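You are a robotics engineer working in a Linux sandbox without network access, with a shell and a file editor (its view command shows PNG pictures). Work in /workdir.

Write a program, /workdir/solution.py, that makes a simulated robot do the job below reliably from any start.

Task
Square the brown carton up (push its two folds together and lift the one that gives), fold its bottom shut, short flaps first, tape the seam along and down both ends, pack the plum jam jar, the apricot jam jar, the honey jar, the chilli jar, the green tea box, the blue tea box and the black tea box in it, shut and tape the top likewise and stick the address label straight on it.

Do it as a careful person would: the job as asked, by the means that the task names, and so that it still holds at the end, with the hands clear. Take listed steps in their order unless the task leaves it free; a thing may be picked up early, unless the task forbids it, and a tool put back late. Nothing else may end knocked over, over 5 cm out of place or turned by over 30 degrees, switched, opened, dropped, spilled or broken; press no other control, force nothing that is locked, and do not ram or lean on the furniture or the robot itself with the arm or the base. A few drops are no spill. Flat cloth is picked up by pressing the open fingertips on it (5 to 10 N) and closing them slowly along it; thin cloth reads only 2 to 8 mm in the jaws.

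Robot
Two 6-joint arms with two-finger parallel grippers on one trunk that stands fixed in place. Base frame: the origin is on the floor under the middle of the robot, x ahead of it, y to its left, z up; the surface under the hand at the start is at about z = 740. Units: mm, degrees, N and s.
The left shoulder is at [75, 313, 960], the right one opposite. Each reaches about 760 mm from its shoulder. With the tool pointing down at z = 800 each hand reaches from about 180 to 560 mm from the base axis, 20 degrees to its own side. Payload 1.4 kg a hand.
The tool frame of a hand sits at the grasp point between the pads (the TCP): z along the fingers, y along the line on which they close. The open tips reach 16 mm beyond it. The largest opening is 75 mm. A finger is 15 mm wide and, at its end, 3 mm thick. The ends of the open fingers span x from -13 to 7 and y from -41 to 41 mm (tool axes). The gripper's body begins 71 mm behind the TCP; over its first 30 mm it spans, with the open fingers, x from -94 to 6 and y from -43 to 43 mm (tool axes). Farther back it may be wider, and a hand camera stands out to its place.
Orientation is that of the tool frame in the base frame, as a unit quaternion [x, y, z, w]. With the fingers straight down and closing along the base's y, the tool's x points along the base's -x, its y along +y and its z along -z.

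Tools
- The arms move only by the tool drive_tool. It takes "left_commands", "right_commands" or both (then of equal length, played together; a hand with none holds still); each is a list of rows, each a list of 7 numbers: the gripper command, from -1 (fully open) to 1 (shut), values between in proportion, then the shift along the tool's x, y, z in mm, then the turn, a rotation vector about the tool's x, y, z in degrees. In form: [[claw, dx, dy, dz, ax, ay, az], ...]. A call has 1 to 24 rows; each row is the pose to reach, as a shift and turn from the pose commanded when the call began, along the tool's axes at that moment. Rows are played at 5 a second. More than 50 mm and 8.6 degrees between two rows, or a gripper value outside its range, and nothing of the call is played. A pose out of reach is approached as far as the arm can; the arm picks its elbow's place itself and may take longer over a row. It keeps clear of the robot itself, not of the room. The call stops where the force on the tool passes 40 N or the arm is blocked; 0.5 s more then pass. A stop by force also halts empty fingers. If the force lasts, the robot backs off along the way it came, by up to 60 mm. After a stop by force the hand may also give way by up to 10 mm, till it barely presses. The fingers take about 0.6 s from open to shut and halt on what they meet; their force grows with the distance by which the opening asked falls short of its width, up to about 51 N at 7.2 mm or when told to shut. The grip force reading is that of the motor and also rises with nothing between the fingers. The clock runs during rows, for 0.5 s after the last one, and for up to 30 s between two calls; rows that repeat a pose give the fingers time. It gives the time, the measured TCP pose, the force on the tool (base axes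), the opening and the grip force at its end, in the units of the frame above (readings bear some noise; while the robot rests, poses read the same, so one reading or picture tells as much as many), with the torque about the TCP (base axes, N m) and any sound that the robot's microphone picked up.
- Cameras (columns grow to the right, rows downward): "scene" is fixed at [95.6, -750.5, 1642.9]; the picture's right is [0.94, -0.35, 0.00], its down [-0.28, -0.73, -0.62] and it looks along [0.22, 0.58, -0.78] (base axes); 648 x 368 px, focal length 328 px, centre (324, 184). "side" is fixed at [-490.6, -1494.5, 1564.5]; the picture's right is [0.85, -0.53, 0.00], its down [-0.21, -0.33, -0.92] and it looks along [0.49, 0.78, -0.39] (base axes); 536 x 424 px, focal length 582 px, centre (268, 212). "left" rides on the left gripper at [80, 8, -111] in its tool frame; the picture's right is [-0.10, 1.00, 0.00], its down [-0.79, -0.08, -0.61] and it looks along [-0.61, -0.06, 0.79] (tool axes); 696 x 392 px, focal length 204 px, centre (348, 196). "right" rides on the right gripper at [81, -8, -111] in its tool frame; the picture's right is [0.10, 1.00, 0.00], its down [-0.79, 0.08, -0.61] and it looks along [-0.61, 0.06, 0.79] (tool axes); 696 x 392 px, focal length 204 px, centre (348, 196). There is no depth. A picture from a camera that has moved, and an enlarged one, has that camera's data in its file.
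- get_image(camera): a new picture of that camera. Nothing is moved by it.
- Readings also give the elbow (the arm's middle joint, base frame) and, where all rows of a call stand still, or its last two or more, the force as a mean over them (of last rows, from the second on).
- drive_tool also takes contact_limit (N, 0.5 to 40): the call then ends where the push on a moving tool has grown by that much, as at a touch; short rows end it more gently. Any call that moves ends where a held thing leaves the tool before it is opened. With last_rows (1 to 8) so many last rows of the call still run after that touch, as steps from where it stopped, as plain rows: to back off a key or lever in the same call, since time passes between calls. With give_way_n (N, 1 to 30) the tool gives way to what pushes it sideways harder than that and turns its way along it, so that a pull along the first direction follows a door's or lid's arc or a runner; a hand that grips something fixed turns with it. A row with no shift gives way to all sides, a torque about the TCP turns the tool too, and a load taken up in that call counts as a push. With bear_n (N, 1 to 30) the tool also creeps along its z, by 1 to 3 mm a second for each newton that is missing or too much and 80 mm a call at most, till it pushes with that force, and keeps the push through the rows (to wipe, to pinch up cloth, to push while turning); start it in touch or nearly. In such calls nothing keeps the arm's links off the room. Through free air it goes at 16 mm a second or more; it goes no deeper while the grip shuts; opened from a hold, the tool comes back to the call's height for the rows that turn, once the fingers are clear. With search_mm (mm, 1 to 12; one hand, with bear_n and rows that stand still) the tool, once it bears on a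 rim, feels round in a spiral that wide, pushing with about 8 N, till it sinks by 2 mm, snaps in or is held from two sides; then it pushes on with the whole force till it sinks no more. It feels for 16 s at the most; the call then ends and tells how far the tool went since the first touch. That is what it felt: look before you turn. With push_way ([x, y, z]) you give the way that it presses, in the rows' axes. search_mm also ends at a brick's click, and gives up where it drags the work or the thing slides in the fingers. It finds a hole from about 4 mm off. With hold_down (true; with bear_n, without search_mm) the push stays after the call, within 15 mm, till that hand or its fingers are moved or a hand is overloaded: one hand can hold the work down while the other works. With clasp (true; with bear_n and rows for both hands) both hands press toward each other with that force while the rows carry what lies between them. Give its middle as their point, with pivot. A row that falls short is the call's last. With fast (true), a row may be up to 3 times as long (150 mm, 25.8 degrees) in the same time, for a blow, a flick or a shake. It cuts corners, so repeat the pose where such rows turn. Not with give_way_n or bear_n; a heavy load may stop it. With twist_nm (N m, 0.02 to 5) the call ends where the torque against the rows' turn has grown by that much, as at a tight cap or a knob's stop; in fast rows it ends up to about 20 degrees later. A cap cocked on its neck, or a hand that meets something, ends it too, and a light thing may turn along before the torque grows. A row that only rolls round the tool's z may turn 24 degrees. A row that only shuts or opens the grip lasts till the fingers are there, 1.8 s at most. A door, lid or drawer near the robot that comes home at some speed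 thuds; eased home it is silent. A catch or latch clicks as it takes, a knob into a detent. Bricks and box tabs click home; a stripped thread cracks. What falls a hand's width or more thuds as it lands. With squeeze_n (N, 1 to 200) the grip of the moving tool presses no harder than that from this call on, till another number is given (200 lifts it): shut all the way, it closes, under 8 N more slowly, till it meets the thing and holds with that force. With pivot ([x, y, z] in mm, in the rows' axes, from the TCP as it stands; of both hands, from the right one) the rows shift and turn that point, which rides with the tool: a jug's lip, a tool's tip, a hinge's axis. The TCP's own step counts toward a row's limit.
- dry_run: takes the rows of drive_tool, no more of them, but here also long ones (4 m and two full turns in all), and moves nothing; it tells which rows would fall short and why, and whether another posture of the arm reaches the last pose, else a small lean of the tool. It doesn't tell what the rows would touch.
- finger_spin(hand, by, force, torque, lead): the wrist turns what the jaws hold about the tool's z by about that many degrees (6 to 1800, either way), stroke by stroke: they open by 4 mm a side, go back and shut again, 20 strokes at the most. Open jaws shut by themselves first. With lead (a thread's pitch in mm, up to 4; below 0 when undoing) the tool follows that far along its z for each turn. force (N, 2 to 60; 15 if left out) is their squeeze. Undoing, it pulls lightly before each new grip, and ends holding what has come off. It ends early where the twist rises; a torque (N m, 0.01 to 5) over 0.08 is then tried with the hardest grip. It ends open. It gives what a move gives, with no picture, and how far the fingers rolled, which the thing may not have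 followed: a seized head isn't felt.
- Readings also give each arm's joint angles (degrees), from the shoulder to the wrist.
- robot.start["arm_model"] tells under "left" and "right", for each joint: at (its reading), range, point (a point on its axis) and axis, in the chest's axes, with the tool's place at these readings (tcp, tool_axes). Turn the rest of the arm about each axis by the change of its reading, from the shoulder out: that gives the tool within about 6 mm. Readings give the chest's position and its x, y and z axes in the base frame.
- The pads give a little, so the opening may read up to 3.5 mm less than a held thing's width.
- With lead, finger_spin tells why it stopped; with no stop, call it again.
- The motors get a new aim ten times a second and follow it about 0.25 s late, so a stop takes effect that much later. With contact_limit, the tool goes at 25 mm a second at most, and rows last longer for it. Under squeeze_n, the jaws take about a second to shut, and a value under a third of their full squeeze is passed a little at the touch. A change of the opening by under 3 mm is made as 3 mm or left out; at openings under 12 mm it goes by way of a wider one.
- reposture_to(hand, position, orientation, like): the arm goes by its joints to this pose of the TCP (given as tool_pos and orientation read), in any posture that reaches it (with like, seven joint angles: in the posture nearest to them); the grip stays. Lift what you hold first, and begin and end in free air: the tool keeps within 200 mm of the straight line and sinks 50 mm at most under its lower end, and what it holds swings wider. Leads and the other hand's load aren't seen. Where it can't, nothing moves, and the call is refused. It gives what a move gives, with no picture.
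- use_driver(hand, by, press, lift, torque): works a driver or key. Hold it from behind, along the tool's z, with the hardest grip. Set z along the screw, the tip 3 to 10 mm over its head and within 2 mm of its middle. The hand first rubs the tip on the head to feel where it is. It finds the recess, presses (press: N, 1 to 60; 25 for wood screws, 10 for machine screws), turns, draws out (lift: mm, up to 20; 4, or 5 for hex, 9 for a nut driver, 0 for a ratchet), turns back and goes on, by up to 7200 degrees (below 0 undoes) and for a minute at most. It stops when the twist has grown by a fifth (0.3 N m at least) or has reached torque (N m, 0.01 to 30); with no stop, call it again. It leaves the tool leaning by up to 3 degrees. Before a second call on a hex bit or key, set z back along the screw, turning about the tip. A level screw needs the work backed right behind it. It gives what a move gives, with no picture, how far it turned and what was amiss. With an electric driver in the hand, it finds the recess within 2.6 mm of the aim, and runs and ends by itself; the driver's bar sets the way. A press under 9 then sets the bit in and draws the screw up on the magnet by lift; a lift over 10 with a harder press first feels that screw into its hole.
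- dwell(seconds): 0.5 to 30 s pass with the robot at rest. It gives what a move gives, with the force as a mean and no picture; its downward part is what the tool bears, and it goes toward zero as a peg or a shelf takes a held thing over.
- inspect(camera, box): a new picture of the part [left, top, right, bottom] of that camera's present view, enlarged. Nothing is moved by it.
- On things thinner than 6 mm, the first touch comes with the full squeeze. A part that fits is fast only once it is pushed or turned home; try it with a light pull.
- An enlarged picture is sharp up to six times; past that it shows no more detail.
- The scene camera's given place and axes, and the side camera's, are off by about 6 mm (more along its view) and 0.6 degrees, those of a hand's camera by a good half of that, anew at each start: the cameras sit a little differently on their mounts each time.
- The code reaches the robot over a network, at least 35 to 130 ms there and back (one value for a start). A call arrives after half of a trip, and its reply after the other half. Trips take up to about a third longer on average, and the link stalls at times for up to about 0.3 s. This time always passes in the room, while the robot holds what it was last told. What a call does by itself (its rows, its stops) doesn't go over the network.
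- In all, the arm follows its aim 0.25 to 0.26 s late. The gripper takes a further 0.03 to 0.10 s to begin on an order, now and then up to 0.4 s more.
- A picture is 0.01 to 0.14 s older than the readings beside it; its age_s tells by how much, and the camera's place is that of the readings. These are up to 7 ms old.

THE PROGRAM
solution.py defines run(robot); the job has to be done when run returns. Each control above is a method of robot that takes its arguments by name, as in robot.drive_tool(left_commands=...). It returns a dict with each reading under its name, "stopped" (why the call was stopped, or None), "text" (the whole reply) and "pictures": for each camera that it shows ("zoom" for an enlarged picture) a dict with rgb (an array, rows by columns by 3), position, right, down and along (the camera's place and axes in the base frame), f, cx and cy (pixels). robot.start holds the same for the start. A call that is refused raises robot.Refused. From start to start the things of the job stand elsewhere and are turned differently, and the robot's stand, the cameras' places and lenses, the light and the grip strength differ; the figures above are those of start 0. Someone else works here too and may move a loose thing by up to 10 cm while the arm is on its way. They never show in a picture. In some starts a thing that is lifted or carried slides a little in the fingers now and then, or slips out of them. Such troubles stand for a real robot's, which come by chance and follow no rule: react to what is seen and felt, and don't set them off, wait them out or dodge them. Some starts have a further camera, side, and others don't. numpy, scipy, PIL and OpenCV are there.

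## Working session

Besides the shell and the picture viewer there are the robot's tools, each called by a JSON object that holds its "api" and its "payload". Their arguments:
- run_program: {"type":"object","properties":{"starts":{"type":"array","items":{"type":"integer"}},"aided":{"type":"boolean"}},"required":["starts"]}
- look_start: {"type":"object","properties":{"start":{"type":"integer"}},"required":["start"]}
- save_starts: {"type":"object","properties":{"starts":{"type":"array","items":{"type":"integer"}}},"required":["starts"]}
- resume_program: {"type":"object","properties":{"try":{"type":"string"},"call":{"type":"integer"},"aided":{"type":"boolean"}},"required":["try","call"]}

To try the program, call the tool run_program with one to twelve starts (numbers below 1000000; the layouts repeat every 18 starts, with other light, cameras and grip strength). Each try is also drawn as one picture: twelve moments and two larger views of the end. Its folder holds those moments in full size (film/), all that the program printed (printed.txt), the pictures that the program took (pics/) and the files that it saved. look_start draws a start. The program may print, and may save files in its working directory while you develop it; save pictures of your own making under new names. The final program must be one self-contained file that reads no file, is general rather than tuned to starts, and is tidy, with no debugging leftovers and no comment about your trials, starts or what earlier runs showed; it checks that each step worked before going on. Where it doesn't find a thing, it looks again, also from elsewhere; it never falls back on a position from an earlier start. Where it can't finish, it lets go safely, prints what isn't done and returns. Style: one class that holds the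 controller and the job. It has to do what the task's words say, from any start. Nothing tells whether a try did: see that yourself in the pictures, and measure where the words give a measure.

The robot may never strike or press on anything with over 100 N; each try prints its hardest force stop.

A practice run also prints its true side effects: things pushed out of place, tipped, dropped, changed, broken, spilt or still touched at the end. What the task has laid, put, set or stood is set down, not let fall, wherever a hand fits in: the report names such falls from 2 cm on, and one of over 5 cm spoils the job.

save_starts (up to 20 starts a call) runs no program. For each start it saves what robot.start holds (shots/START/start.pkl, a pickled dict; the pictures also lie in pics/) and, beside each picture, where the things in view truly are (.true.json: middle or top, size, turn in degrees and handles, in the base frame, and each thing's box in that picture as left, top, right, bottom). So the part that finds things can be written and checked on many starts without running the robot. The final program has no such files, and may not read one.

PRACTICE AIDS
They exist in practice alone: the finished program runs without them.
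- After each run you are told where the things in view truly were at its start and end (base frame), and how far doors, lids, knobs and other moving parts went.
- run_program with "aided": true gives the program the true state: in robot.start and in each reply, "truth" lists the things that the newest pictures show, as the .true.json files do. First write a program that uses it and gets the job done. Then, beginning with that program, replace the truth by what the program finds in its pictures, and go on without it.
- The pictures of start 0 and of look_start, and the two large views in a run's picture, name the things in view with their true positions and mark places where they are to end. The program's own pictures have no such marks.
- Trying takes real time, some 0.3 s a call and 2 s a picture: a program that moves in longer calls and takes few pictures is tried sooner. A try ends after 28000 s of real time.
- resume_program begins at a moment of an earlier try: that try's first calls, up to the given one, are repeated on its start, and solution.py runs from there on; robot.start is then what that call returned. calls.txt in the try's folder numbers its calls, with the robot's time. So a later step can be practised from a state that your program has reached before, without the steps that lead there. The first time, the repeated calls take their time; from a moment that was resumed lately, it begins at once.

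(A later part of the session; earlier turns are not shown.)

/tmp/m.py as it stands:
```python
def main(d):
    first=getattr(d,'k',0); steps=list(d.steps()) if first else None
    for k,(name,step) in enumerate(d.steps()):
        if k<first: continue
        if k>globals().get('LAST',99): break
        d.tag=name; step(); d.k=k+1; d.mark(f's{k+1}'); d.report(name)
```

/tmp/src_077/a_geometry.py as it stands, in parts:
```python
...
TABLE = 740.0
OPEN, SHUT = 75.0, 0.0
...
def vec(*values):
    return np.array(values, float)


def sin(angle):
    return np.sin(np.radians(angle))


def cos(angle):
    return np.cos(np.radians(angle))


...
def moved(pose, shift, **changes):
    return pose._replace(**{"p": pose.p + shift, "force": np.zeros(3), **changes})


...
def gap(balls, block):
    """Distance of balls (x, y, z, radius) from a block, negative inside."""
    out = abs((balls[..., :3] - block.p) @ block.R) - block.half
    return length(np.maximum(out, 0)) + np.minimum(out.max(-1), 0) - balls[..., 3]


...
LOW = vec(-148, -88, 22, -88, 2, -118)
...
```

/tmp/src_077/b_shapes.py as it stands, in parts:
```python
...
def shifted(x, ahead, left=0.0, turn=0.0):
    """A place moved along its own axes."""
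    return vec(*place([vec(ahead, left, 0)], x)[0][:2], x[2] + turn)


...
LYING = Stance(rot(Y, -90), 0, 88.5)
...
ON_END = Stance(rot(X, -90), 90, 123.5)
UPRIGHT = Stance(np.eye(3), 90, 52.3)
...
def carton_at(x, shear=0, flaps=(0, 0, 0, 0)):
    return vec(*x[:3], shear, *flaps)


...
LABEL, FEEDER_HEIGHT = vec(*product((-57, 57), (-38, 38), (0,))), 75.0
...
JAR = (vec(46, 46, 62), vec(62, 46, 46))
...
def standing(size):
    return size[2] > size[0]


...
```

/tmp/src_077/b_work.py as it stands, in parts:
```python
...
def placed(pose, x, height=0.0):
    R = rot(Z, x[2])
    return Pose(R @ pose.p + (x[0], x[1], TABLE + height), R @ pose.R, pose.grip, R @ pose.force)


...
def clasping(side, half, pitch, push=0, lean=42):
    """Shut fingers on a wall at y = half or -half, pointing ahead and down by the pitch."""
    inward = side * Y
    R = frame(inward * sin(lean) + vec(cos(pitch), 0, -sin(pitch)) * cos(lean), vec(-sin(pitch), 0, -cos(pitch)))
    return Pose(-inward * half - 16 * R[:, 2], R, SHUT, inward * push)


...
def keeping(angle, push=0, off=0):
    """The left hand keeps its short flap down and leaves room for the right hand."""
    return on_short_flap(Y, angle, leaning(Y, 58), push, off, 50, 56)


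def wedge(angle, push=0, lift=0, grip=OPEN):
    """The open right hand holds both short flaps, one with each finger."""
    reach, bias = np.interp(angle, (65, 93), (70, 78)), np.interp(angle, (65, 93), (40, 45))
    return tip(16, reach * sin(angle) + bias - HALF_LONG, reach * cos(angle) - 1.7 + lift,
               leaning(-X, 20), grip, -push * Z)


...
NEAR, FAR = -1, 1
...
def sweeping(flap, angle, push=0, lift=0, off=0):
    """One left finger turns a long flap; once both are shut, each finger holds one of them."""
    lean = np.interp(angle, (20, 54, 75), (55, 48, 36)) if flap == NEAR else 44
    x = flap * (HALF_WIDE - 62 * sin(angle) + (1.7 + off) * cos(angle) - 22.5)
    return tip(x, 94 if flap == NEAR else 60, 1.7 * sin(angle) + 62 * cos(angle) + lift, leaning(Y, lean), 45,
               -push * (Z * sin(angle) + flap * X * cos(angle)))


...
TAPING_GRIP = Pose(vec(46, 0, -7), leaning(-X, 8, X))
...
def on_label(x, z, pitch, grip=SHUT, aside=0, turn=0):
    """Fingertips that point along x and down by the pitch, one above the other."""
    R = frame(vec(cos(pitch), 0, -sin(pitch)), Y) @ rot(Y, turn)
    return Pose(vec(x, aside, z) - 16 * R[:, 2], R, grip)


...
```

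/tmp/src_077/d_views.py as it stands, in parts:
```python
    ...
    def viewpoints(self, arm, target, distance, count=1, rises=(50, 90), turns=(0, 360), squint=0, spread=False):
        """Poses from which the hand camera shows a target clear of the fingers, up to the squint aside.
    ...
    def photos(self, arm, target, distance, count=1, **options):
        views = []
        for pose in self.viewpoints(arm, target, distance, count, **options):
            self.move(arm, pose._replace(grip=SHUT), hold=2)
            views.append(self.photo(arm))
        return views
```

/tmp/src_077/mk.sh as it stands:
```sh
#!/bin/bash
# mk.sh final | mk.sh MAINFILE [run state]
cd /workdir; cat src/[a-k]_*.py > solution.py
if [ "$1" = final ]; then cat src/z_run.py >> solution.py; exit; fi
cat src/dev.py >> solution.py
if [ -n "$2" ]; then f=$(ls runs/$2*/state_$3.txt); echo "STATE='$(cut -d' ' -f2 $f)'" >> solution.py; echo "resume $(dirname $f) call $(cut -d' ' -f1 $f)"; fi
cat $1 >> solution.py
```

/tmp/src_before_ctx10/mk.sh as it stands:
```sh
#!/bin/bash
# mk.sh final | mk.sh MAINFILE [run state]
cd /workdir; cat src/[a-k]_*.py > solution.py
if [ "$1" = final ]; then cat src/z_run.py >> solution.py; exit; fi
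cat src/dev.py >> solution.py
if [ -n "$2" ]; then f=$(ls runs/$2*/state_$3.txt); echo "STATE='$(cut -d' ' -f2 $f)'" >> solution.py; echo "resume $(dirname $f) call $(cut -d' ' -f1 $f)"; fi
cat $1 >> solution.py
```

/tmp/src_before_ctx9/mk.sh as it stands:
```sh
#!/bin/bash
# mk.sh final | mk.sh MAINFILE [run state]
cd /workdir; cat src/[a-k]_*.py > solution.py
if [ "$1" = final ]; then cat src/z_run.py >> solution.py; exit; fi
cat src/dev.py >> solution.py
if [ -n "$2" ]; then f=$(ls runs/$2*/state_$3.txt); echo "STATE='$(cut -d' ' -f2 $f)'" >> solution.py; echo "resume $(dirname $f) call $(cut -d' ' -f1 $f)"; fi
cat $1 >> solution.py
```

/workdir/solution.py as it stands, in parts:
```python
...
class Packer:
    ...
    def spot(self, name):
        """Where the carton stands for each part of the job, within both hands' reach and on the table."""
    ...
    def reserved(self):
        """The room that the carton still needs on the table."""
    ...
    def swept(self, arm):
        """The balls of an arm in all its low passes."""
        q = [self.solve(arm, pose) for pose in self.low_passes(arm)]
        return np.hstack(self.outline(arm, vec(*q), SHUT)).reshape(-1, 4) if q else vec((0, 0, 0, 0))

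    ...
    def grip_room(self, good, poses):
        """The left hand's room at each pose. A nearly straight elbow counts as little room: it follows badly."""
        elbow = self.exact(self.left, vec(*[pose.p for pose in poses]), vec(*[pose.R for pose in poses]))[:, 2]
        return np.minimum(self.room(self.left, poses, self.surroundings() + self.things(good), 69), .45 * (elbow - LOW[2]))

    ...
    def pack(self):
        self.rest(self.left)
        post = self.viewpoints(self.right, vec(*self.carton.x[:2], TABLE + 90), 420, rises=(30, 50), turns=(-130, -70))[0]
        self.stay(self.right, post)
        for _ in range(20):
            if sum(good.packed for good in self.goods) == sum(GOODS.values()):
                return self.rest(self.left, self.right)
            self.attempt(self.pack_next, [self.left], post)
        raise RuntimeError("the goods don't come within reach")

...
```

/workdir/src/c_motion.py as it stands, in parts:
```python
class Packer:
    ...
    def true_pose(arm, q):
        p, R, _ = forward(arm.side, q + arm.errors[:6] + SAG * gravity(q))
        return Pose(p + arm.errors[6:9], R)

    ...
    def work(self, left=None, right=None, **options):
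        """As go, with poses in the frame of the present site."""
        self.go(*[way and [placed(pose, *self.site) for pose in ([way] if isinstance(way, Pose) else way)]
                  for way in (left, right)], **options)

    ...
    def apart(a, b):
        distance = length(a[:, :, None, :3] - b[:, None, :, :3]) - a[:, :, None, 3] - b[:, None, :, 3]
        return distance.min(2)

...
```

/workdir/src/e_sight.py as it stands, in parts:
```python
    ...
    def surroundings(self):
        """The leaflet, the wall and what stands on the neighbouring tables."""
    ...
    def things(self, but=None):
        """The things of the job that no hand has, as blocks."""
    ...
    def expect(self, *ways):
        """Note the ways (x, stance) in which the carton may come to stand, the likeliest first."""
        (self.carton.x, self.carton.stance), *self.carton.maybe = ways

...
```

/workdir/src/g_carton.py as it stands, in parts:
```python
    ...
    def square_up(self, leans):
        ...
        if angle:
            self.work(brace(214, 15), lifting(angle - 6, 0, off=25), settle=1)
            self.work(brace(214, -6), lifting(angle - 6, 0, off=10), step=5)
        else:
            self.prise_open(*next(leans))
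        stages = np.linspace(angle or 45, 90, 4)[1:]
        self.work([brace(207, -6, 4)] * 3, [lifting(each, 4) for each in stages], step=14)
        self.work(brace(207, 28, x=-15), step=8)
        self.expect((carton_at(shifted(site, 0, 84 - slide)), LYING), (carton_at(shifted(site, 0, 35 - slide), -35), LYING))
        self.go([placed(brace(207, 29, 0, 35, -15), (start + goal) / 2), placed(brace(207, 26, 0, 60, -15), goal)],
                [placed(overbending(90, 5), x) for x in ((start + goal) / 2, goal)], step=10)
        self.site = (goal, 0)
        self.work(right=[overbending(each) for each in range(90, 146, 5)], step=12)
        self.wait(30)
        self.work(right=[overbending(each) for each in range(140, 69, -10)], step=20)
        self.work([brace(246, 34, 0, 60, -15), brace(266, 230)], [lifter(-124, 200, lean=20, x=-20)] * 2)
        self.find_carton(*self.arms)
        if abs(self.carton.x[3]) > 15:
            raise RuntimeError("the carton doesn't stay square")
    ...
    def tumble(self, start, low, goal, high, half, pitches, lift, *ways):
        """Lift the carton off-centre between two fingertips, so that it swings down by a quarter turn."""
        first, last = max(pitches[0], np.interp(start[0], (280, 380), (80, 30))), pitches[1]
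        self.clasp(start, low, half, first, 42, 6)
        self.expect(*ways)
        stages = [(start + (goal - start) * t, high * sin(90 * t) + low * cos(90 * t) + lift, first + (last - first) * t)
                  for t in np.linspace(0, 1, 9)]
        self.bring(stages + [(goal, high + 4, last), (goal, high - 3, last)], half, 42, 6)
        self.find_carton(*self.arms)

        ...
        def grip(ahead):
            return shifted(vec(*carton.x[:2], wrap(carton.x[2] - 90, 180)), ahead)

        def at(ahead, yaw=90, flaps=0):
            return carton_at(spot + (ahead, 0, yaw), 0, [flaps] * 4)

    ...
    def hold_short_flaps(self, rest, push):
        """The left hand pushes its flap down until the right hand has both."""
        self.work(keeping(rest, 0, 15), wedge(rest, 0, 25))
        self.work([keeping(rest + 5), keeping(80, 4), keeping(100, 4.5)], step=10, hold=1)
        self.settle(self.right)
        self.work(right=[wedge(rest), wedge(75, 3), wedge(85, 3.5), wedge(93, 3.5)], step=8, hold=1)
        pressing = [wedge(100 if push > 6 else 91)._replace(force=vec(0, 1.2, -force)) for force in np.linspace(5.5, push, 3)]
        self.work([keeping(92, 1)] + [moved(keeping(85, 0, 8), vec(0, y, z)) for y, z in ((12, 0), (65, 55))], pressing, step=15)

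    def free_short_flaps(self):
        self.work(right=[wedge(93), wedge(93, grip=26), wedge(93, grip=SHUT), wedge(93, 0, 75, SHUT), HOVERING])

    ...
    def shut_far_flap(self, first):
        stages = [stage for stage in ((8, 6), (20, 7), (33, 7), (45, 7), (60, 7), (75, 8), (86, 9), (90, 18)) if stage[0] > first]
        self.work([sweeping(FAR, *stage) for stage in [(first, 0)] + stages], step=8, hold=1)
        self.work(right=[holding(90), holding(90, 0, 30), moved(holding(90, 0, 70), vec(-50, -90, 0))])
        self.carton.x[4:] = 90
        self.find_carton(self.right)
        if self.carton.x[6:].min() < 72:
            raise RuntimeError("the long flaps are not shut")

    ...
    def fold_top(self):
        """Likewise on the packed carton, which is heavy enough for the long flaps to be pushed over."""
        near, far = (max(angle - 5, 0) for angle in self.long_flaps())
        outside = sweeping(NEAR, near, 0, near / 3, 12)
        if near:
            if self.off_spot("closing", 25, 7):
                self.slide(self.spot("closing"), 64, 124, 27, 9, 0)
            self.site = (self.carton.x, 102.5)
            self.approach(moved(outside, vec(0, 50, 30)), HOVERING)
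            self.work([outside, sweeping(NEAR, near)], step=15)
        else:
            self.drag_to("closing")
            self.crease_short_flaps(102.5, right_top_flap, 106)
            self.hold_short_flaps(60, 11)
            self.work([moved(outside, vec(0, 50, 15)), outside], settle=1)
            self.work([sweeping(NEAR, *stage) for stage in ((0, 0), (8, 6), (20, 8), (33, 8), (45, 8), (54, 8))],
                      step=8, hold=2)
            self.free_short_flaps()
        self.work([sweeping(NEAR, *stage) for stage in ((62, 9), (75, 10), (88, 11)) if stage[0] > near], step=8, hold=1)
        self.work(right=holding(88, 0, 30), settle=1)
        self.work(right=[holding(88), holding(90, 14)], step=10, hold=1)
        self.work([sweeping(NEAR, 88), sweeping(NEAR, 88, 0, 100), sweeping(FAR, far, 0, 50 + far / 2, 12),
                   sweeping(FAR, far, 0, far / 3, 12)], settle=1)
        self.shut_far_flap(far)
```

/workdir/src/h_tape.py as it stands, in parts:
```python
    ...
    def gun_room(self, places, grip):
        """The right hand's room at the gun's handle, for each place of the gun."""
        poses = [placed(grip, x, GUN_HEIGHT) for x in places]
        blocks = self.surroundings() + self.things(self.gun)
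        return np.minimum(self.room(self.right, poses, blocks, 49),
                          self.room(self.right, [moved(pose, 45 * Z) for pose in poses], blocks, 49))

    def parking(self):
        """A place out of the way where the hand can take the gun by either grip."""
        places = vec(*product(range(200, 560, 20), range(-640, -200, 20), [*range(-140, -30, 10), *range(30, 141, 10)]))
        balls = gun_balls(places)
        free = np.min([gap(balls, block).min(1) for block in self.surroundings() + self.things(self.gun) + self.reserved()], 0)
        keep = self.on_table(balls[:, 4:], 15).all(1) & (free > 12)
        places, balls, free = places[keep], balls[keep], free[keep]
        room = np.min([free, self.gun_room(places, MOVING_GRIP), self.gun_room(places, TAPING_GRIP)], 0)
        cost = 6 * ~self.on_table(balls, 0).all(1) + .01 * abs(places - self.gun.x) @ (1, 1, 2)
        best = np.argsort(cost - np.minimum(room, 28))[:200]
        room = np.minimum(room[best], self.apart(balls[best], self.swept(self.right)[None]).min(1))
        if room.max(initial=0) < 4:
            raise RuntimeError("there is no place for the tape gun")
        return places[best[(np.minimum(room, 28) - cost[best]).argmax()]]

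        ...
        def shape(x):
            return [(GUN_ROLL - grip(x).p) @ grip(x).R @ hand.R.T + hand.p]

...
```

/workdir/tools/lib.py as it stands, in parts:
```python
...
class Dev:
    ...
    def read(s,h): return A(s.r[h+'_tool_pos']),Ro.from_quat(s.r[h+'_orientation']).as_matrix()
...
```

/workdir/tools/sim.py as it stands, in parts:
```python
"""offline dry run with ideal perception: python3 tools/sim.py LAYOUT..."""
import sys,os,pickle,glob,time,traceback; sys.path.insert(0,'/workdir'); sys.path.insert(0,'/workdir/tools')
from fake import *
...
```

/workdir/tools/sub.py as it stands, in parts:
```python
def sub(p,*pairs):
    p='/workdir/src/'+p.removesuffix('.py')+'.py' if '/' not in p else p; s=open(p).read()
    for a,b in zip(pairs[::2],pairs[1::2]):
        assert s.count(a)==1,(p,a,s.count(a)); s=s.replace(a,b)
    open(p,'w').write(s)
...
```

```bash
cd /workdir && sed -n 127,133p src/c_motion.py; sed -n 274,279p src/c_motion.py; sed -n 28,35p src/f_goods.py; sed -n 78,91p src/f_goods.py; sed -n 156,166p src/b_work.py; sed -n 160,165p src/g_carton.py; sed -n 192,199p src/g_carton.py; sed -n 44,50p src/i_label.py; sed -n 14,28p src/i_label.py; sed -n 60,65p src/h_tape.py
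```

```text
    def resume(self, arm):
        """In free air after a stop: make the commanded pose known again."""
        arm.command = self.reading(arm)._replace(grip=arm.command.grip)
        self.call("reposture_to", hand=arm.name, position=list(self.reply[arm.name + "_tool_pos"]),
                  orientation=list(self.reply[arm.name + "_orientation"]), like=list(self.reply[arm.name + "_joint angles"]))

        """Take a hand to a pose by a way that keeps clear of everything. It opens halfway, or shuts at the end."""
        wide = max(arm.aim.grip, pose.grip or SHUT)
        path = self.route(arm, self.solve(arm, pose), max(wide, self.width(arm)))
        way = [self.true_pose(arm, q)._replace(grip=wide if 2 * k > len(path) else None) for k, q in enumerate(path[:-1])]
        self.drive(arm, way + [pose], step=step, turn=8, hold=hold, settle=settle)

            else:
                poses += [lifter(-215, 3), lifting(30, 0), lifting(60, 0), lifter(-155, 160), lifter(-245, 190)]
            poses = [placed(pose, fold_site(flat)) for pose in poses]
            start = shifted(flat, -30, -37) if flat[0] > 410 else self.spot("folding") + (10, 0, -10)
            poses += [placed(clasping(arm.side, half, 32), start, 90) for half in (122, 150)]
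        if self.carton.stance is not UPRIGHT:
            poses += [placed(clasping(arm.side, half, 45), self.spot("turning") - (20, 0, 0), 100) for half in (87, 115)]
        return poses
        self.drive(arm, self.reachable(arm, moved(pose, 45 * Z, grip=None)), step=15, hold=1)

    def grip_room(self, good, poses):
        """The left hand's room at each pose. A nearly straight elbow counts as little room: it follows badly."""
        elbow = self.exact(self.left, vec(*[pose.p for pose in poses]), vec(*[pose.R for pose in poses]))[:, 2]
        return np.minimum(self.room(self.left, poses, self.surroundings() + self.things(good), 69), .45 * (elbow - LOW[2]))

    def graded(self, good, grips):
        """(room, grip) for the given ways to take a good, the roomiest first."""
        poses = [placed(grip.before, good.x, good.floor) for grip in grips]
        lifted = [self.reachable(self.left, moved(pose, 45 * Z)) for pose in poses]
        room = np.minimum(self.grip_room(good, poses), self.room(self.left, lifted, self.surroundings() + self.things(good), 69))
        return sorted(zip(room, grips), key=lambda entry: -entry[0])

    return [Grip(hand, hand, size) for hand in (on_good(size, -8, 14, yaw) for yaw in range(0, 360, step))]


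def shifting_grips(size, skews=(0,)):
    """Any grip that keeps a good as it is. A skew one turns a box a little as the fingers shut."""
    yaws = [yaw + skew for yaw in range(0, 360, 10 if size is JAR[0] else 90 if standing(size) else 180) for skew in skews]
    angles = product(range(0, 70, 10), yaws, (0,)) if standing(size) else product(range(-45, 61, 15), yaws, (-20, 0, 20))
    return [Grip(hand, hand, size) for hand in (on_good(size, tilt, 25, *turns) for tilt, *turns in angles)]


def righting_grips(size):
                        (at(2), ON_END), (at(-50), UPRIGHT), (at(50, 90, 90), BOTTOM_UP))
        if carton.stance is ON_END:
            way = int(np.sign(sin(carton.x[2])))
            self.tumble(grip(-33 * way), 100, spot - (16 + 24 * way, 0, 0), 84, 87, (45, 90)[::way], 20, (at(-16), UPRIGHT),
                        (at(9 * way - 16, 90 * way), ON_END), (at(-57 * way - 16, -90 * way), ON_END))
        if carton.stance is not UPRIGHT:

    # ------------------------------------------------------------ folding

    def crease_short_flaps(self, height, right, most):
        """Bend both short flaps past shut and hold them there, so that they spring back only a little."""
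        def both(angles, push=0, off=0):
            return [[flap(angle, min(max(angle, 0) / 10, push), off) for angle in angles] for flap in (left_flap, right)]

            return place([hanging + (-12, 0, 222.5 + x[5])], self.site[0])

        self.approach(right=on_label(-12, 120, 35), settle=1)
        end = self.site[0][2]
        views = self.photos(self.left, shape(np.zeros(6))[0].mean(0), 240, 2, rises=(40, 70), turns=(end - 40, end + 40))
        best = fit(views, "white", shape, np.zeros(6), (8, 8, 8, 8, 2, 5), reaches=(25, 16, 10, 6, 4))
        return best.x[1:3] * (best.support > .7)
        arm, label = self.right, self.label
        self.find_label(self.views_of(label_shape(label.x)[0].mean(0), [arm], 2, 260, (55, 90)))
        was = label.x
        pitches = np.arange(35, 66, 5)
        room = self.room(arm, [placed(on_label(-39, 2, pitch), was, FEEDER_HEIGHT) for pitch in pitches], self.surroundings())
        pinch = on_label(-39, 2, pitches[np.minimum(room, 12).argmax()], 49)
        self.site = (was, FEEDER_HEIGHT)
        self.approach(right=moved(backed(pinch, 40), 70 * Z), hold=2)
        if not self.on_feeder():
            raise RuntimeError("the label is not where it was")
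        self.work(right=backed(pinch, 40), settle=1)
        self.work(right=pinch, step=10, settle=2)
        self.jaws(arm, SHUT, 20)
        self.work(right=[moved(pinch, vec(x, 0, z), grip=SHUT) for x, z in ((-8, 15), (-15, 40), (-20, 90), (-20, 130))],
                  step=10, hold=1)
        """Lay the gun where it is out of the way and can be taken for taping, unless it lies so."""
        for _ in range(3):
            balls = gun_balls(self.gun.x[None])
            room = min(self.gun_room([self.gun.x], TAPING_GRIP)[0], self.apart(balls, self.swept(self.right)[None]).min(),
                       *[gap(balls, block).min() for block in self.reserved()])
            if room > 0:
```

```bash
cd /workdir && cat > /tmp/e1.py <<'EOF'
import sys; sys.path.insert(0,'/workdir/tools')
from sub import *
sub('b_work',
'''    yaws = [yaw + skew for yaw in range(0, 360, 10 if size is JAR[0] else 90 if standing(size) else 180) for skew in skews]
    angles = product(range(0, 70, 10), yaws, (0,)) if standing(size) else product(range(-45, 61, 15), yaws, (-20, 0, 20))
''',
'''    step = 10 if size is JAR[0] else 90 if standing(size) else 180
    yaws = [yaw + skew for yaw in range(0, 360, step) for skew in skews]
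    tilts, leans = (range(0, 70, 10), (0,)) if standing(size) else (range(-45, 61, 15), (-20, 0, 20))
    angles = product(tilts, yaws, leans)
''')
sub('c_motion',
'''                  orientation=list(self.reply[arm.name + "_orientation"]), like=list(self.reply[arm.name + "_joint angles"]))
''',
'''                  orientation=list(self.reply[arm.name + "_orientation"]),
                  like=list(self.reply[arm.name + "_joint angles"]))
''',
'''        way = [self.true_pose(arm, q)._replace(grip=wide if 2 * k > len(path) else None) for k, q in enumerate(path[:-1])]
''',
'''        way = [self.true_pose(arm, q)._replace(grip=wide if 2 * k > len(path) else None)
               for k, q in enumerate(path[:-1])]
''')
sub('f_goods',
'''            poses += [placed(clasping(arm.side, half, 45), self.spot("turning") - (20, 0, 0), 100) for half in (87, 115)]
''',
'''            turning = self.spot("turning") - (20, 0, 0)
            poses += [placed(clasping(arm.side, half, 45), turning, 100) for half in (87, 115)]
''',
'''        return np.minimum(self.room(self.left, poses, self.surroundings() + self.things(good), 69), .45 * (elbow - LOW[2]))
''',
'''        room = self.room(self.left, poses, self.surroundings() + self.things(good), 69)
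        return np.minimum(room, .45 * (elbow - LOW[2]))
''',
'''        room = np.minimum(self.grip_room(good, poses), self.room(self.left, lifted, self.surroundings() + self.things(good), 69))
        return sorted(zip(room, grips), key=lambda entry: -entry[0])
''',
'''        above = self.room(self.left, lifted, self.surroundings() + self.things(good), 69)
        return sorted(zip(np.minimum(self.grip_room(good, poses), above), grips), key=lambda entry: -entry[0])
''',
'''        post = self.viewpoints(self.right, vec(*self.carton.x[:2], TABLE + 90), 420, rises=(30, 50), turns=(-130, -70))[0]
''',
'''        middle = vec(*self.carton.x[:2], TABLE + 90)
        post = self.viewpoints(self.right, middle, 420, rises=(30, 50), turns=(-130, -70))[0]
''')
sub('g_carton',
'''        self.expect((carton_at(shifted(site, 0, 84 - slide)), LYING), (carton_at(shifted(site, 0, 35 - slide), -35), LYING))
''',
'''        self.expect((carton_at(shifted(site, 0, 84 - slide)), LYING),
                    (carton_at(shifted(site, 0, 35 - slide), -35), LYING))
''',
'''        stages = [(start + (goal - start) * t, high * sin(90 * t) + low * cos(90 * t) + lift, first + (last - first) * t)
                  for t in np.linspace(0, 1, 9)]
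''',
'''        stages = [(start + (goal - start) * t, high * sin(90 * t) + low * cos(90 * t) + lift,
                   first + (last - first) * t) for t in np.linspace(0, 1, 9)]
''',
'''            self.tumble(grip(-33 * way), 100, spot - (16 + 24 * way, 0, 0), 84, 87, (45, 90)[::way], 20, (at(-16), UPRIGHT),
                        (at(9 * way - 16, 90 * way), ON_END), (at(-57 * way - 16, -90 * way), ON_END))
''',
'''            self.tumble(grip(-33 * way), 100, spot - (16 + 24 * way, 0, 0), 84, 87, (45, 90)[::way], 20,
                        (at(-16), UPRIGHT), (at(9 * way - 16, 90 * way), ON_END),
                        (at(-57 * way - 16, -90 * way), ON_END))
''',
'''            return [[flap(angle, min(max(angle, 0) / 10, push), off) for angle in angles] for flap in (left_flap, right)]
''',
'''            return [[flap(angle, min(max(angle, 0) / 10, push), off) for angle in angles]
                    for flap in (left_flap, right)]
''',
'''        pressing = [wedge(100 if push > 6 else 91)._replace(force=vec(0, 1.2, -force)) for force in np.linspace(5.5, push, 3)]
        self.work([keeping(92, 1)] + [moved(keeping(85, 0, 8), vec(0, y, z)) for y, z in ((12, 0), (65, 55))], pressing, step=15)
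''',
'''        pressing = [wedge(100 if push > 6 else 91)._replace(force=vec(0, 1.2, -force))
                    for force in np.linspace(5.5, push, 3)]
        leaving = [keeping(92, 1)] + [moved(keeping(85, 0, 8), vec(0, y, z)) for y, z in ((12, 0), (65, 55))]
        self.work(leaving, pressing, step=15)
''',
'''        stages = [stage for stage in ((8, 6), (20, 7), (33, 7), (45, 7), (60, 7), (75, 8), (86, 9), (90, 18)) if stage[0] > first]
''',
'''        stages = ((8, 6), (20, 7), (33, 7), (45, 7), (60, 7), (75, 8), (86, 9), (90, 18))
        stages = [stage for stage in stages if stage[0] > first]
''',
'''        self.work([sweeping(NEAR, *stage) for stage in ((62, 9), (75, 10), (88, 11)) if stage[0] > near], step=8, hold=1)
''',
'''        stages = [stage for stage in ((62, 9), (75, 10), (88, 11)) if stage[0] > near]
        self.work([sweeping(NEAR, *stage) for stage in stages], step=8, hold=1)
''')
sub('h_tape',
'''        free = np.min([gap(balls, block).min(1) for block in self.surroundings() + self.things(self.gun) + self.reserved()], 0)
''',
'''        blocks = self.surroundings() + self.things(self.gun) + self.reserved()
        free = np.min([gap(balls, block).min(1) for block in blocks], 0)
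''',
'''            room = min(self.gun_room([self.gun.x], TAPING_GRIP)[0], self.apart(balls, self.swept(self.right)[None]).min(),
''',
'''            room = min(self.gun_room([self.gun.x], TAPING_GRIP)[0],
                       self.apart(balls, self.swept(self.right)[None]).min(),
''')
sub('i_label',
'''        room = self.room(arm, [placed(on_label(-39, 2, pitch), was, FEEDER_HEIGHT) for pitch in pitches], self.surroundings())
''',
'''        poses = [placed(on_label(-39, 2, pitch), was, FEEDER_HEIGHT) for pitch in pitches]
        room = self.room(arm, poses, self.surroundings())
''',
'''        self.work(right=[moved(pinch, vec(x, 0, z), grip=SHUT) for x, z in ((-8, 15), (-15, 40), (-20, 90), (-20, 130))],
                  step=10, hold=1)
''',
'''        peeling = [moved(pinch, vec(x, 0, z), grip=SHUT) for x, z in ((-8, 15), (-15, 40), (-20, 90), (-20, 130))]
        self.work(right=peeling, step=10, hold=1)
''',
'''        views = self.photos(self.left, shape(np.zeros(6))[0].mean(0), 240, 2, rises=(40, 70), turns=(end - 40, end + 40))
''',
'''        middle = shape(np.zeros(6))[0].mean(0)
        views = self.photos(self.left, middle, 240, 2, rises=(40, 70), turns=(end - 40, end + 40))
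''')
EOF
python /tmp/e1.py && awk 'length>120 {print FILENAME": "FNR": "$0}' src/[a-k]_*.py src/z_run.py; cat src/j_job.py src/z_run.py; cat src/dev.py; cat tools/m.py; cat tools/s.sh
```

```text
    # ------------------------------------------------------------ the job

    def recover(self, arms):
        """Free the hands after trouble: what they still hold goes back, what they lost is looked for."""
        for arm in arms:
            lost = arm.held if arm.held and self.width(arm) < arm.girth - 6 else None
            below = vec(*self.pose(arm).p[:2], TABLE)
            if lost:
                arm.held = None
                self.carry(arm)
                self.forget(lost)
            if not arm.held and self.width(arm) < 20:
                self.jaws(arm, 25)
            with suppress(RuntimeError):
                self.drive(arm, self.reachable(arm, moved(backed(arm.aim, 25), 25 * Z)), step=15, hold=1)
            self.resume(arm)
            if arm.held:
                self.move(arm, self.reachable(arm, moved(arm.source, 45 * Z, grip=SHUT)), step=20)
                self.put(arm, arm.source, 22)
            elif lost is self.gun and lost:
                self.gun.x = vec(*below[:2], self.gun.x[2])
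                self.find_gun(self.views_of(below, [arm], 3), 250)
            elif lost:
                self.find_goods(self.views_of(below, [arm], 3))
        carton = self.carton
        if len(arms) > 1 and carton and (carton.stance is BOTTOM_UP or carton.stance is UPRIGHT):
            carton.maybe += [(carton_at(carton.x, carton.x[3], flaps), carton.stance) for flaps in FLAP_STAGES]
        elif len(arms) > 1 and carton and carton.stance is LYING:
            carton.maybe += [(carton_at(carton.x, shear), LYING) for shear in (-62, -45, -25, 0, 25)]
        self.rest(*arms)

    def attempt(self, step, arms, *arguments):
        """Do a step; after trouble, free the given hands and try again. With both, the carton is measured anew."""
        for tries_left in range(4, -1, -1):
            try:
                if tries_left < 4:
                    self.recover(arms)
                    if len(arms) > 1:
                        self.find_carton(*arms, turn=48)
                return step(*arguments)
            except RuntimeError as trouble:
                self.patience -= 1
                if not tries_left or self.patience < 0:
                    raise
                print(f"Trying again: {trouble}.")

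    def open_carton(self, leans):
        self.attempt(self.park_gun, [self.right])
        self.rest(self.right)
        self.attempt(self.make_room, [self.left])
        self.square_up(leans)

    def seal(self, fold, height):
        fold()
        self.tape(height)
        self.check_tape(height)

    def run(self):
        steps = list(self.steps())
        try:
            self.survey()
            while steps:
                self.attempt(*steps[0][1:])
                del steps[0]
            print("The carton is packed, taped and labelled.")
        except RuntimeError as trouble:
            with suppress(RuntimeError):
                self.recover(self.arms)
            print(f"Stopped: {trouble}. Not done: {', '.join(step[0] for step in steps)}.")

    def steps(self):
        """The job's steps: what each is called, its method and arguments, and the hands that it needs."""
        both, right = self.arms, [self.right]
        yield "squaring the carton up", self.open_carton, both, cycle(((32, 1), (38, -4), (30, -3), (42, 1)))
        yield "standing it bottom up", self.stand_bottom_up, both
        yield "shutting and taping the bottom", self.seal, both, self.fold_bottom, 187
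        yield "turning it upright", self.turn_upright, both
        yield "sliding it to the goods", self.drag_to, both, "packing"
        yield "packing", self.pack, [self.left]
        yield "shutting and taping the top", self.seal, both, self.fold_top, 102.5
        yield "turning it for the label", self.turn_for_label, both
        yield "putting the tape gun back", self.return_gun, right
        yield "labelling", self.label_carton, both


def run(robot):
    Packer(robot).run()

# ================= development harness (not part of the final program)
import pickle, traceback
np.set_printoptions(precision=1, suppress=True, linewidth=200)
import io
CONST = [LYING, BOTTOM_UP, ON_END, UPRIGHT, *JAR, *TEA, MOVING_GRIP, TAPING_GRIP]
class Pk(pickle.Pickler):
    def persistent_id(s, o):
        for k, c in enumerate(CONST):
            if o is c: return k
        if isinstance(o, Pose): return ('Pose', tuple(o))
        if isinstance(o, Block): return ('Block', tuple(o))
class Un(pickle.Unpickler):
    def persistent_load(s, i): return CONST[i] if isinstance(i, int) else globals()[i[0]](*i[1])
def dumps(o): b = io.BytesIO(); Pk(b).dump(o); return b.getvalue()
FITS = []; plain_fit = fit
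def fit(*a, **k): FITS[:] = [plain_fit(*a, **k)]; return FITS[0]
SEARCHES = []; plain_search = search
def search(*a, **k): SEARCHES.append(plain_search(*a, **k)); return SEARCHES[-1]
class Dev(Packer):
    def __init__(s, robot, state=None):
        s.n = 0; s.truth = {}; s.shots = []; s.trace = []
        if state:
            s.patience = 14; s.ripped = False; d = Un(io.BytesIO(bytes.fromhex(state))).load(); s.__dict__.update(d); s.robot = robot; s.reply = robot.start; s.shots = []; s.trace = []
        else: super().__init__(robot)
        s.note(robot.start)
    def note(s, r):
        for t in r.get('truth') or []: s.truth[t['name']] = t
    def call(s, control, **kw):
        s.n += 1; r = super().call(control, **kw); s.note(r)
        if control in ('drive_tool', 'dwell', 'reposture_to'):
            fr = [f for f in traceback.extract_stack() if f.name not in ('go', 'work', 'drive', 'send', 'call', 'approach', 'roll', '<lambda>')]
            s.trace.append(dict(n=s.n, t=r['time'], where=f'{fr[-2].name}/{fr[-1].name}:{fr[-1].lineno}', moved=[a.name for a in s.arms if a.name + '_commands' in kw],
                                arms={a.name: dict(p=s.pose(a).p, R=s.pose(a).R, aim=tuple(a.aim), q=s.joints(a), F=r[a.name + '_wrist_force'], w=s.width(a), command=tuple(a.command)) for a in s.arms},
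                                truth={t['name']: {a: t[a] for a in ('centre', 'yaw', 'tilt', 'now', 'handles') if a in t} for t in r.get('truth') or []}, site=s.site, heard=[l for l in r['text'].split('\n') if l.startswith('heard')]))
            for l in r['text'].split('\n'):
                if l.strip() and not l.startswith(('left_', 'right_', 'chest', 'time', 'left joints', 'right joints', 'stops so far')) and l.replace('heard:', '').replace('rip', '').strip(', '): print('  ##', s.n, l[:200])
        return r
    def photo(s, arm):
        v = super().photo(arm)
        s.shots.append(dict(n=s.n, hand=arm.name, q=v.q, f=v.f, middle=v.middle, robot=[(a.name, q, w) for a, q, w in v.robot], errors=[a.errors.copy() for a in s.arms], tag=getattr(s, 'tag', ''),
                            truth={k: {a: t[a] for a in ('centre', 'top', 'yaw', 'tilt', 'now', 'handles') if a in t} for k, t in s.truth.items()}, fresh=[t['name'] for t in s.reply.get('truth') or []],
                            carton=s.carton and (s.carton.x, s.carton.stance and tuple(s.carton.stance)), table=s.table and dict(vars(s.table))))
        return v
    def mark(s, name):
        d = {k: v for k, v in vars(s).items() if k not in ('robot', 'reply', 'shots', 'trace')}
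        open(f'state_{name}.txt', 'w').write(f'{s.n} ' + dumps(d).hex())
    def save(s):
        pickle.dump(dict(trace=s.trace, shots=s.shots, camera=[tuple(a.camera[:2]) for a in s.arms], truth=s.truth), open('shots.pkl', 'wb'))
    def show(s, tag='', arms=None):
        for a in arms or s.arms:
            p, R = s.pose(a)[:2]
            print(f"[{s.n}] {tag} t={s.reply['time']:.0f} {a.name[0]} p={p} e={p - a.aim.p} r={rotvec(R @ a.aim.R.T)} F={vec(*s.reply[a.name + '_wrist_force'])} w={s.width(a)} q={s.joints(a).round().astype(int)}")
    def report(s, name):
        print(f"== {name}: n={s.n} t={s.reply['time']:.0f} shots={len(s.shots)}", flush=True)
    def true_carton(s):
        T = s.truth; c = lambda k: vec(*T[('brown carton ' + k).strip()]['centre'])
        try:
            m = (c('') + c('back wall')) / 2; u = c('left wall') - c('right wall')
            now = {k[13:].replace(' flap', '').replace('bottom', 'b').replace('top', 't').replace(' ', '')[:1] + k.split()[-2][0]: round(t['now']) for k, t in T.items() if k.endswith('flap')}
            return f"true {m.round()} yaw {wrap(heading(u) - 90, 180):.0f} wall {T['brown carton left wall']['now']:.0f} " + ' '.join(f'{k}{v}' for k, v in sorted(now.items(), key=lambda kv: kv[0][::-1]))
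        except KeyError: return ''
    def locate(s, thing, name, guesses, *a, **k):
        was = thing.x; SEARCHES.clear(); r = super().locate(thing, name, guesses, *a, **k); T = s.truth; t = ''
        SEARCHES[:] = SEARCHES[-len(guesses):]
        if thing is s.gun and 'red tape gun' in T: t = f"true {T['red tape gun']['handles'][0]} {T['red tape gun']['yaw']}"
        if thing is s.label and 'address label' in T: t = f"true {T['address label']['centre']} {T['address label']['yaw'] + 90}"
        if thing is s.carton: t = s.true_carton()
        if hasattr(thing, 'look'): t = s.true_good(thing.x)
        print(f"  [{s.n}|{len(s.shots)}] {getattr(thing, 'look', thing.name[4:])} {thing.x.round().astype(int)} d={(thing.x[:3] - was[:3]).round().astype(int)} s={SEARCHES[r].support:.2f} k={r}/{len(guesses)} {t}")
        return r
    def check_grip(s):
        try: super().check_grip()
        finally: print(f"  [{s.n}|{len(s.shots)}] grip roller {(ROLLER - s.gun.grip.p) @ s.gun.grip.R - (ROLLER - TAPING_GRIP.p) @ TAPING_GRIP.R} support {FITS[-1].support:.2f}")
    def label_in_hand(s):
        r = super().label_in_hand(); print(f"  [{s.n}|{len(s.shots)}] label in hand {FITS[-1].x} support {FITS[-1].support:.2f}"); return r
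    def label_carton(s):
        try: super().label_carton()
        finally: print('  label', FITS[-1].x, round(FITS[-1].support, 2), 'carton', s.carton.x[:3], s.truth.get('address label'))
    def attempt(s, step, *a):
        def guarded(*b):
            try: return step(*b)
            except RuntimeError as e:
                fr = [f for f in traceback.extract_tb(e.__traceback__) if f.name not in ('go', 'work', 'drive', 'send', 'call', 'guarded')]
                print(f"  !! [{s.n}|{len(s.shots)}] " + '/'.join(f'{f.name}:{f.lineno}' for f in fr[-4:]))
                raise
        return super().attempt(guarded, *a)
    def true_good(s, x):
        G = [(length(vec(*t['centre'][:2]) - x[:2]), k, t) for k, t in s.truth.items() if k.endswith((' jar', 'tea box'))]
        if not G: return ''
        _, k, t = min(G, key=lambda g: g[0]); return f"{k.split()[0]} e={(x[:2] - t['centre'][:2]).round()} z={t['centre'][2]:.0f}" + (f" yaw e={wrap(x[2] - t['yaw'], 180):.0f}" if 'tea' in k else '') + (f" tilt {t['tilt']}" if t['tilt'] else '')
    def recover(s, arms):
        s.show('trouble'); s.mark(f't{s.n}'); super().recover(arms)
    def survey(s):
        super().survey(); print('  table', vars(s.table), 'carton', s.carton.x, '|', '; '.join(s.true_good(g.x) for g in s.goods))
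        for a in s.arms: print('  ', a.errors)
def run(robot):
    d = Dev(robot, globals().get('STATE'))
    try: main(d)
    except Exception: print(traceback.format_exc()[-1500:]); d.show('FAIL'); d.mark('fail')
    d.save(); print(' ' * 2500)
def main(d):
    first=getattr(d,'k',0); steps=[('survey',)]+list(d.steps())
    for k,(name,*step) in enumerate(steps):
        if k<first: continue
        if k>globals().get('LAST',99): break
        d.tag=name; d.attempt(*step) if step else d.survey(); d.k=k+1; d.mark(f's{k+1}'); d.report(name)
#!/bin/bash
cd /workdir; timeout 570 python3 tools/sim.py "$@" | sed 's/crease_short_flaps:[0-9]* r miss [34]mm[^;]*; //g; s/fold_bottom:[0-9]* l miss 3mm 5deg[^;]*//' | grep -v ': $' | grep -v "${H:-zzz}"
```

```bash
cd /workdir && src/mk.sh tools/m.py && tools/s.sh 0 7 12 2>&1 | tail -20; src/mk.sh final && python -c "import ast,sys; ast.parse(open('solution.py').read()); print('ok')" && wc -l solution.py && grep -n "open(\|truth\|pickle" solution.py; cp -r src /tmp/src_079
```

```text
   aside black tea box [648. 313.  52.] -> [500. 320.  60.]
   aside blue tea box [ 669.  217. -124.] -> [500. 220. 240.]
 7 shutting and taping the top t=1105 cpu=3: fold_top:1782 l links 50; fold_top:1783 l links 51; shut_far_flap:1710 l cam 62; tape:1920 l links 51
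   gun [ 540. -320.  -70.] -> [ 377. -324.   -3.]
  [435|0] label in hand 0 support 1.00
  label 0 1.0 carton [420. -50.   2.] {'name': 'address label', 'centre': [443.0, -494.0, 815.0], 'size': [76.0, 114.0, 0.0], 'yaw': -55.0, 'tilt': 0, 'foot_top_z': [814.0, 816.0]}
 total 1252 calls 455
layout 12 {'near': np.float64(165.0), 'middle': np.float64(-100.0)} C [383.8 -68.8   5. ] G [ 319. -371.    3.] L [ 369. -512.  -20.]
   gun [ 319. -371.    3.] -> [ 540. -380.  -80.]
   aside black tea box [ 298.  209. -153.] -> [460. 340.   0.]
   aside apricot jam jar [191.  32.  66.] -> [260. 420.   0.]
 1 squaring the carton up t=263 cpu=4: take:1303 l body -1
 3 shutting and taping the bottom t=570 cpu=5: crease_short_flaps:1672 r miss 5mm 12deg q=[-6 22 67 86 60 79]; hold_short_flaps:1689 l links 46; fold_near_bottom_flap:1744 l miss 3mm 5deg q=[ 40 -15 160 -42  78  58]
   aside plum jam jar [199. 187. -71.] -> [360. 260. 200.]
 6 packing t=871 cpu=6: take:1296 l cam 53
 7 shutting and taping the top t=1095 cpu=4: fold_top:1782 l links 50; fold_top:1783 l links 51; shut_far_flap:1710 l cam 62; tape:1920 l links 51
   gun [ 540. -380.  -80.] -> [ 319. -371.    3.]
  [424|0] label in hand 0 support 1.00
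  label 0 1.0 carton [420. -50.   2.] {'name': 'address label', 'centre': [369.0, -512.0, 815.0], 'size': [76.0, 114.0, 0.0], 'yaw': -110.0, 'tilt': 0, 'foot_top_z': [814.0, 816.0]}
 total 1241 calls 444
ok
2135 solution.py
1476:    def prise_open(self, left_lean, right_lean):
1511:            self.prise_open(*next(leans))
```

{"api": "run_program", "payload": {"starts": [78,79,80,81,82,83,84,85,86,87,88,89], "aided": false}}

```text
start 78: the program ran to its end; ended at 1565 s after 741 calls; force stops 2, the hardest at 40 N; side effects: none; picture: runs/079_start78/film.png
truly, at the start (base frame, mm): brown carton middle [402.0, -50.0, 742.0], turned -75.0 degrees; plum jam jar middle [447.0, 350.0, 771.0], turned -53.0 degrees; brown carton inside top [359.0, -62.0, 828.0], turned -75.0 degrees; apricot jam jar middle [338.0, 151.0, 771.0], turned -28.0 degrees; honey jar middle [434.0, 145.0, 771.0], turned 171.0 degrees; chilli jar middle [620.0, 211.0, 771.0], turned 113.0 degrees; green tea box middle [278.0, 284.0, 774.0], turned -137.0 degrees; blue tea box middle [560.0, 71.0, 774.0], turned 40.0 degrees; black tea box middle [411.0, 245.0, 774.0], turned 14.0 degrees; address label middle [400.0, -599.0, 815.0], turned -92.0 degrees; brown carton left bottom flap middle [306.0, -40.0, 749.0], turned to 0.0 degrees (shut 90.0, open 0.0); brown carton front bottom flap middle [311.0, -75.0, 742.0], turned to 0.0 degrees (shut 90.0, open 0.0); brown carton back bottom flap middle [355.0, -239.0, 752.0], turned to 0.0 degrees (shut 90.0, open 0.0); brown carton left wall middle [393.0, -17.0, 749.0], turned to 2.0 degrees (shut 90.0, open 0.0); brown carton right bottom flap middle [368.0, -272.0, 745.0], turned to -0.0 degrees (shut 90.0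, open 0.0); brown carton left top flap middle [480.0, 7.0, 749.0], turned to 0.0 degrees (shut 90.0, open 0.0)
truly, at the end (base frame, mm): brown carton middle [337.0, -53.0, 792.0], turned 91.0 degrees; plum jam jar middle [376.0, -116.0, 778.0], turned 44.0 degrees; brown carton inside top [423.0, -52.0, 748.0], turned 91.0 degrees; apricot jam jar middle [486.0, -114.0, 778.0], turned 157.0 degrees; honey jar middle [430.0, 25.0, 778.0], turned 57.0 degrees; chilli jar middle [477.0, 2.0, 778.0], turned -2.0 degrees; green tea box middle [481.0, -60.0, 777.0], turned 2.0 degrees; blue tea box middle [378.0, -7.0, 781.0], turned -180.0 degrees; black tea box middle [370.0, -61.0, 777.0], turned 0.0 degrees; address label middle [381.0, -46.0, 845.0], turned 1.0 degrees; brown carton left top flap middle [423.0, -128.0, 839.0], turned to 89.8 degrees (shut 90.0, open 0.0); brown carton left wall middle [425.0, -171.0, 792.0], turned to 88.0 degrees (shut 90.0, open 0.0); red tape gun middle [404.0, -433.0, 769.0], turned -3.0 degrees; brown carton front top flap middle [380.0, -53.0, 843.0], turned to 90.1 degrees (shut 90.0, open 0.0); brown carton right wall middle [422.0, 73.0, 792.0], turned to 88.0 degrees (shut 90.0, open 0.0); brown carton left bottom flap middle [423.0, -128.0, 745.0], turned to 89.7 degrees (shut 90.0, open 0.0)
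truly, parts that move: brown carton left bottom flap turns from 90 (shut) to 0 (open) degrees: 0 at the start, 0 to 126.3 on the way, 89.7 at the end; brown carton front bottom flap turns from 90 (shut) to 0 (open) degrees: 0 at the start, -1.5 to 90.3 on the way, 90 at the end; brown carton back bottom flap turns from 90 (shut) to 0 (open) degrees: 0 at the start, -1.5 to 90.3 on the way, 90 at the end; brown carton left wall turns from 90 (shut) to 0 (open) degrees: 2 at the start, 2 to 135 on the way, 88 at the end; brown carton right bottom flap turns from 90 (shut) to 0 (open) degrees: -0 at the start, -0 to 118.1 on the way, 89.7 at the end; brown carton left top flap turns from 90 (shut) to 0 (open) degrees: 0 at the start, -1.5 to 110 on the way, 89.8 at the end; brown carton back wall turns from 90 (shut) to 0 (open) degrees: 178 at the start, 82.6 to 178 on the way, 92 at the end; brown carton back top flap turns from 90 (shut) to 0 (open) degrees: 0 at the start, -1.4 to 90.3 on the way, 89.9 at the end
Trying again: stopped in row 3 (right hand): the force on the tool passed its limit at 40 N (the readings are from after the stop); the commanded pose is now the measured one.
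Trying again: stopped in row 3 (right hand): the force on the tool passed its limit at 40 N (the readings are from after the stop); the commanded pose is now the measured one.
The carton is packed, taped and labelled.

start 79: the program ran to its end; ended at 1495 s after 732 calls; force stops 0; side effects: none; picture: runs/079_start79/film.png
truly, at the start (base frame, mm): brown carton middle [406.0, 73.0, 742.0], turned -84.0 degrees; plum jam jar middle [402.0, 344.0, 771.0], turned 80.0 degrees; brown carton inside top [361.0, 69.0, 828.0], turned -84.0 degrees; apricot jam jar middle [382.0, 265.0, 771.0], turned 22.0 degrees; honey jar middle [503.0, 375.0, 771.0], turned 83.0 degrees; chilli jar middle [545.0, 247.0, 771.0], turned 113.0 degrees; green tea box middle [468.0, 256.0, 774.0], turned 6.0 degrees; blue tea box middle [669.0, 217.0, 774.0], turned -124.0 degrees; black tea box middle [648.0, 313.0, 774.0], turned 52.0 degrees; address label middle [443.0, -494.0, 815.0], turned -55.0 degrees; brown carton front bottom flap middle [312.0, 64.0, 742.0], turned to 0.0 degrees (shut 90.0, open 0.0); brown carton left bottom flap middle [313.0, 100.0, 749.0], turned to 0.0 degrees (shut 90.0, open 0.0); brown carton back bottom flap middle [329.0, -105.0, 752.0], turned to 0.0 degrees (shut 90.0, open 0.0); brown carton right bottom flap middle [336.0, -139.0, 745.0], turned to -0.0 degrees (shut 90.0, open 0.0); brown carton left wall middle [402.0, 108.0, 749.0], turned to 2.0 degrees (shut 90.0, open 0.0); brown carton back wall middle [422.0, -96.0, 752.0], turned to 178.0 degrees (shut 90.0, open 0.0)
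truly, at the end (base frame, mm): brown carton middle [331.0, -56.0, 792.0], turned 91.0 degrees; plum jam jar middle [469.0, -107.0, 778.0], turned -4.0 degrees; brown carton inside top [418.0, -55.0, 748.0], turned 91.0 degrees; apricot jam jar middle [466.0, 2.0, 778.0], turned 34.0 degrees; honey jar middle [378.0, -109.0, 778.0], turned 176.0 degrees; chilli jar middle [420.0, 34.0, 778.0], turned -79.0 degrees; green tea box middle [467.0, -55.0, 777.0], turned -178.0 degrees; blue tea box middle [375.0, -1.0, 781.0], turned 1.0 degrees; black tea box middle [374.0, -54.0, 777.0], turned 0.0 degrees; address label middle [375.0, -51.0, 845.0], turned 1.0 degrees; brown carton left top flap middle [418.0, -132.0, 839.0], turned to 89.9 degrees (shut 90.0, open 0.0); brown carton left wall middle [419.0, -175.0, 792.0], turned to 88.7 degrees (shut 90.0, open 0.0); red tape gun middle [475.0, -313.0, 769.0], turned -4.0 degrees; brown carton front top flap middle [374.0, -55.0, 843.0], turned to 90.1 degrees (shut 90.0, open 0.0); label feeder middle [464.0, -479.0, 777.0], turned -55.0 degrees; brown carton left bottom flap middle [418.0, -132.0, 745.0], turned to 89.7 degrees (shut 90.0, open 0.0)
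truly, parts that move: brown carton front bottom flap turns from 90 (shut) to 0 (open) degrees: 0 at the start, -0.4 to 90.3 on the way, 90 at the end; brown carton left bottom flap turns from 90 (shut) to 0 (open) degrees: 0 at the start, -0.1 to 118.9 on the way, 89.7 at the end; brown carton back bottom flap turns from 90 (shut) to 0 (open) degrees: 0 at the start, 0 to 90.3 on the way, 90 at the end; brown carton right bottom flap turns from 90 (shut) to 0 (open) degrees: -0 at the start, -0.4 to 120.8 on the way, 89.7 at the end; brown carton left wall turns from 90 (shut) to 0 (open) degrees: 2 at the start, 2 to 135 on the way, 88.7 at the end; brown carton back wall turns from 90 (shut) to 0 (open) degrees: 178 at the start, 45 to 178 on the way, 91.3 at the end; brown carton left top flap turns from 90 (shut) to 0 (open) degrees: 0 at the start, 0 to 109.5 on the way, 89.9 at the end; brown carton right wall turns from 90 (shut) to 0 (open) degrees: 2 at the start, 2 to 135 on the way, 88.7 at the end
Trying again: the carton doesn't open.
Trying again: stopped in row 5 (left hand): the held thing left the tool; the commanded pose is now the measured one.
The carton is packed, taped and labelled.

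start 80: the program ran to its end; ended at 1691 s after 834 calls; force stops 1, the hardest at 40 N; side effects: none; picture: runs/079_start80/film.png
truly, at the start (base frame, mm): brown carton middle [460.0, 5.0, 742.0], turned -79.0 degrees; plum jam jar middle [401.0, 357.0, 771.0], turned -159.0 degrees; brown carton inside top [417.0, -3.0, 828.0], turned -79.0 degrees; apricot jam jar middle [406.0, 225.0, 771.0], turned -8.0 degrees; honey jar middle [493.0, 258.0, 771.0], turned 65.0 degrees; chilli jar middle [735.0, 208.0, 771.0], turned 67.0 degrees; green tea box middle [531.0, 401.0, 774.0], turned -26.0 degrees; blue tea box middle [565.0, 302.0, 774.0], turned -83.0 degrees; black tea box middle [633.0, 183.0, 774.0], turned -123.0 degrees; address label middle [558.0, -545.0, 815.0], turned -124.0 degrees; brown carton left bottom flap middle [365.0, 23.0, 749.0], turned to 0.0 degrees (shut 90.0, open 0.0); brown carton front bottom flap middle [368.0, -12.0, 742.0], turned to 0.0 degrees (shut 90.0, open 0.0); brown carton left wall middle [454.0, 40.0, 749.0], turned to 2.0 degrees (shut 90.0, open 0.0); brown carton back bottom flap middle [399.0, -179.0, 752.0], turned to 0.0 degrees (shut 90.0, open 0.0); brown carton right bottom flap middle [410.0, -213.0, 745.0], turned to -0.0 degrees (shut 90.0, open 0.0); brown carton back wall middle [492.0, -162.0, 752.0], turned to 178.0 degrees (shut 90.0, open 0.0)
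truly, at the end (base frame, mm): brown carton middle [343.0, -47.0, 792.0], turned 92.0 degrees; plum jam jar middle [387.0, -101.0, 778.0], turned 97.0 degrees; brown carton inside top [430.0, -43.0, 748.0], turned 92.0 degrees; apricot jam jar middle [481.0, -98.0, 778.0], turned 156.0 degrees; honey jar middle [430.0, 40.0, 778.0], turned -74.0 degrees; chilli jar middle [474.0, 14.0, 778.0], turned 126.0 degrees; green tea box middle [384.0, -49.0, 777.0], turned 0.0 degrees; blue tea box middle [482.0, -44.0, 777.0], turned 3.0 degrees; black tea box middle [381.0, 7.0, 781.0], turned -178.0 degrees; address label middle [392.0, -46.0, 845.0], turned 3.0 degrees; brown carton left top flap middle [432.0, -119.0, 839.0], turned to 89.8 degrees (shut 90.0, open 0.0); brown carton left wall middle [435.0, -162.0, 792.0], turned to 88.1 degrees (shut 90.0, open 0.0); brown carton front top flap middle [386.0, -45.0, 843.0], turned to 90.1 degrees (shut 90.0, open 0.0); brown carton right wall middle [425.0, 81.0, 792.0], turned to 88.1 degrees (shut 90.0, open 0.0); brown carton left bottom flap middle [432.0, -119.0, 745.0], turned to 89.7 degrees (shut 90.0, open 0.0); red tape gun middle [536.0, -380.0, 769.0], turned 2.0 degrees
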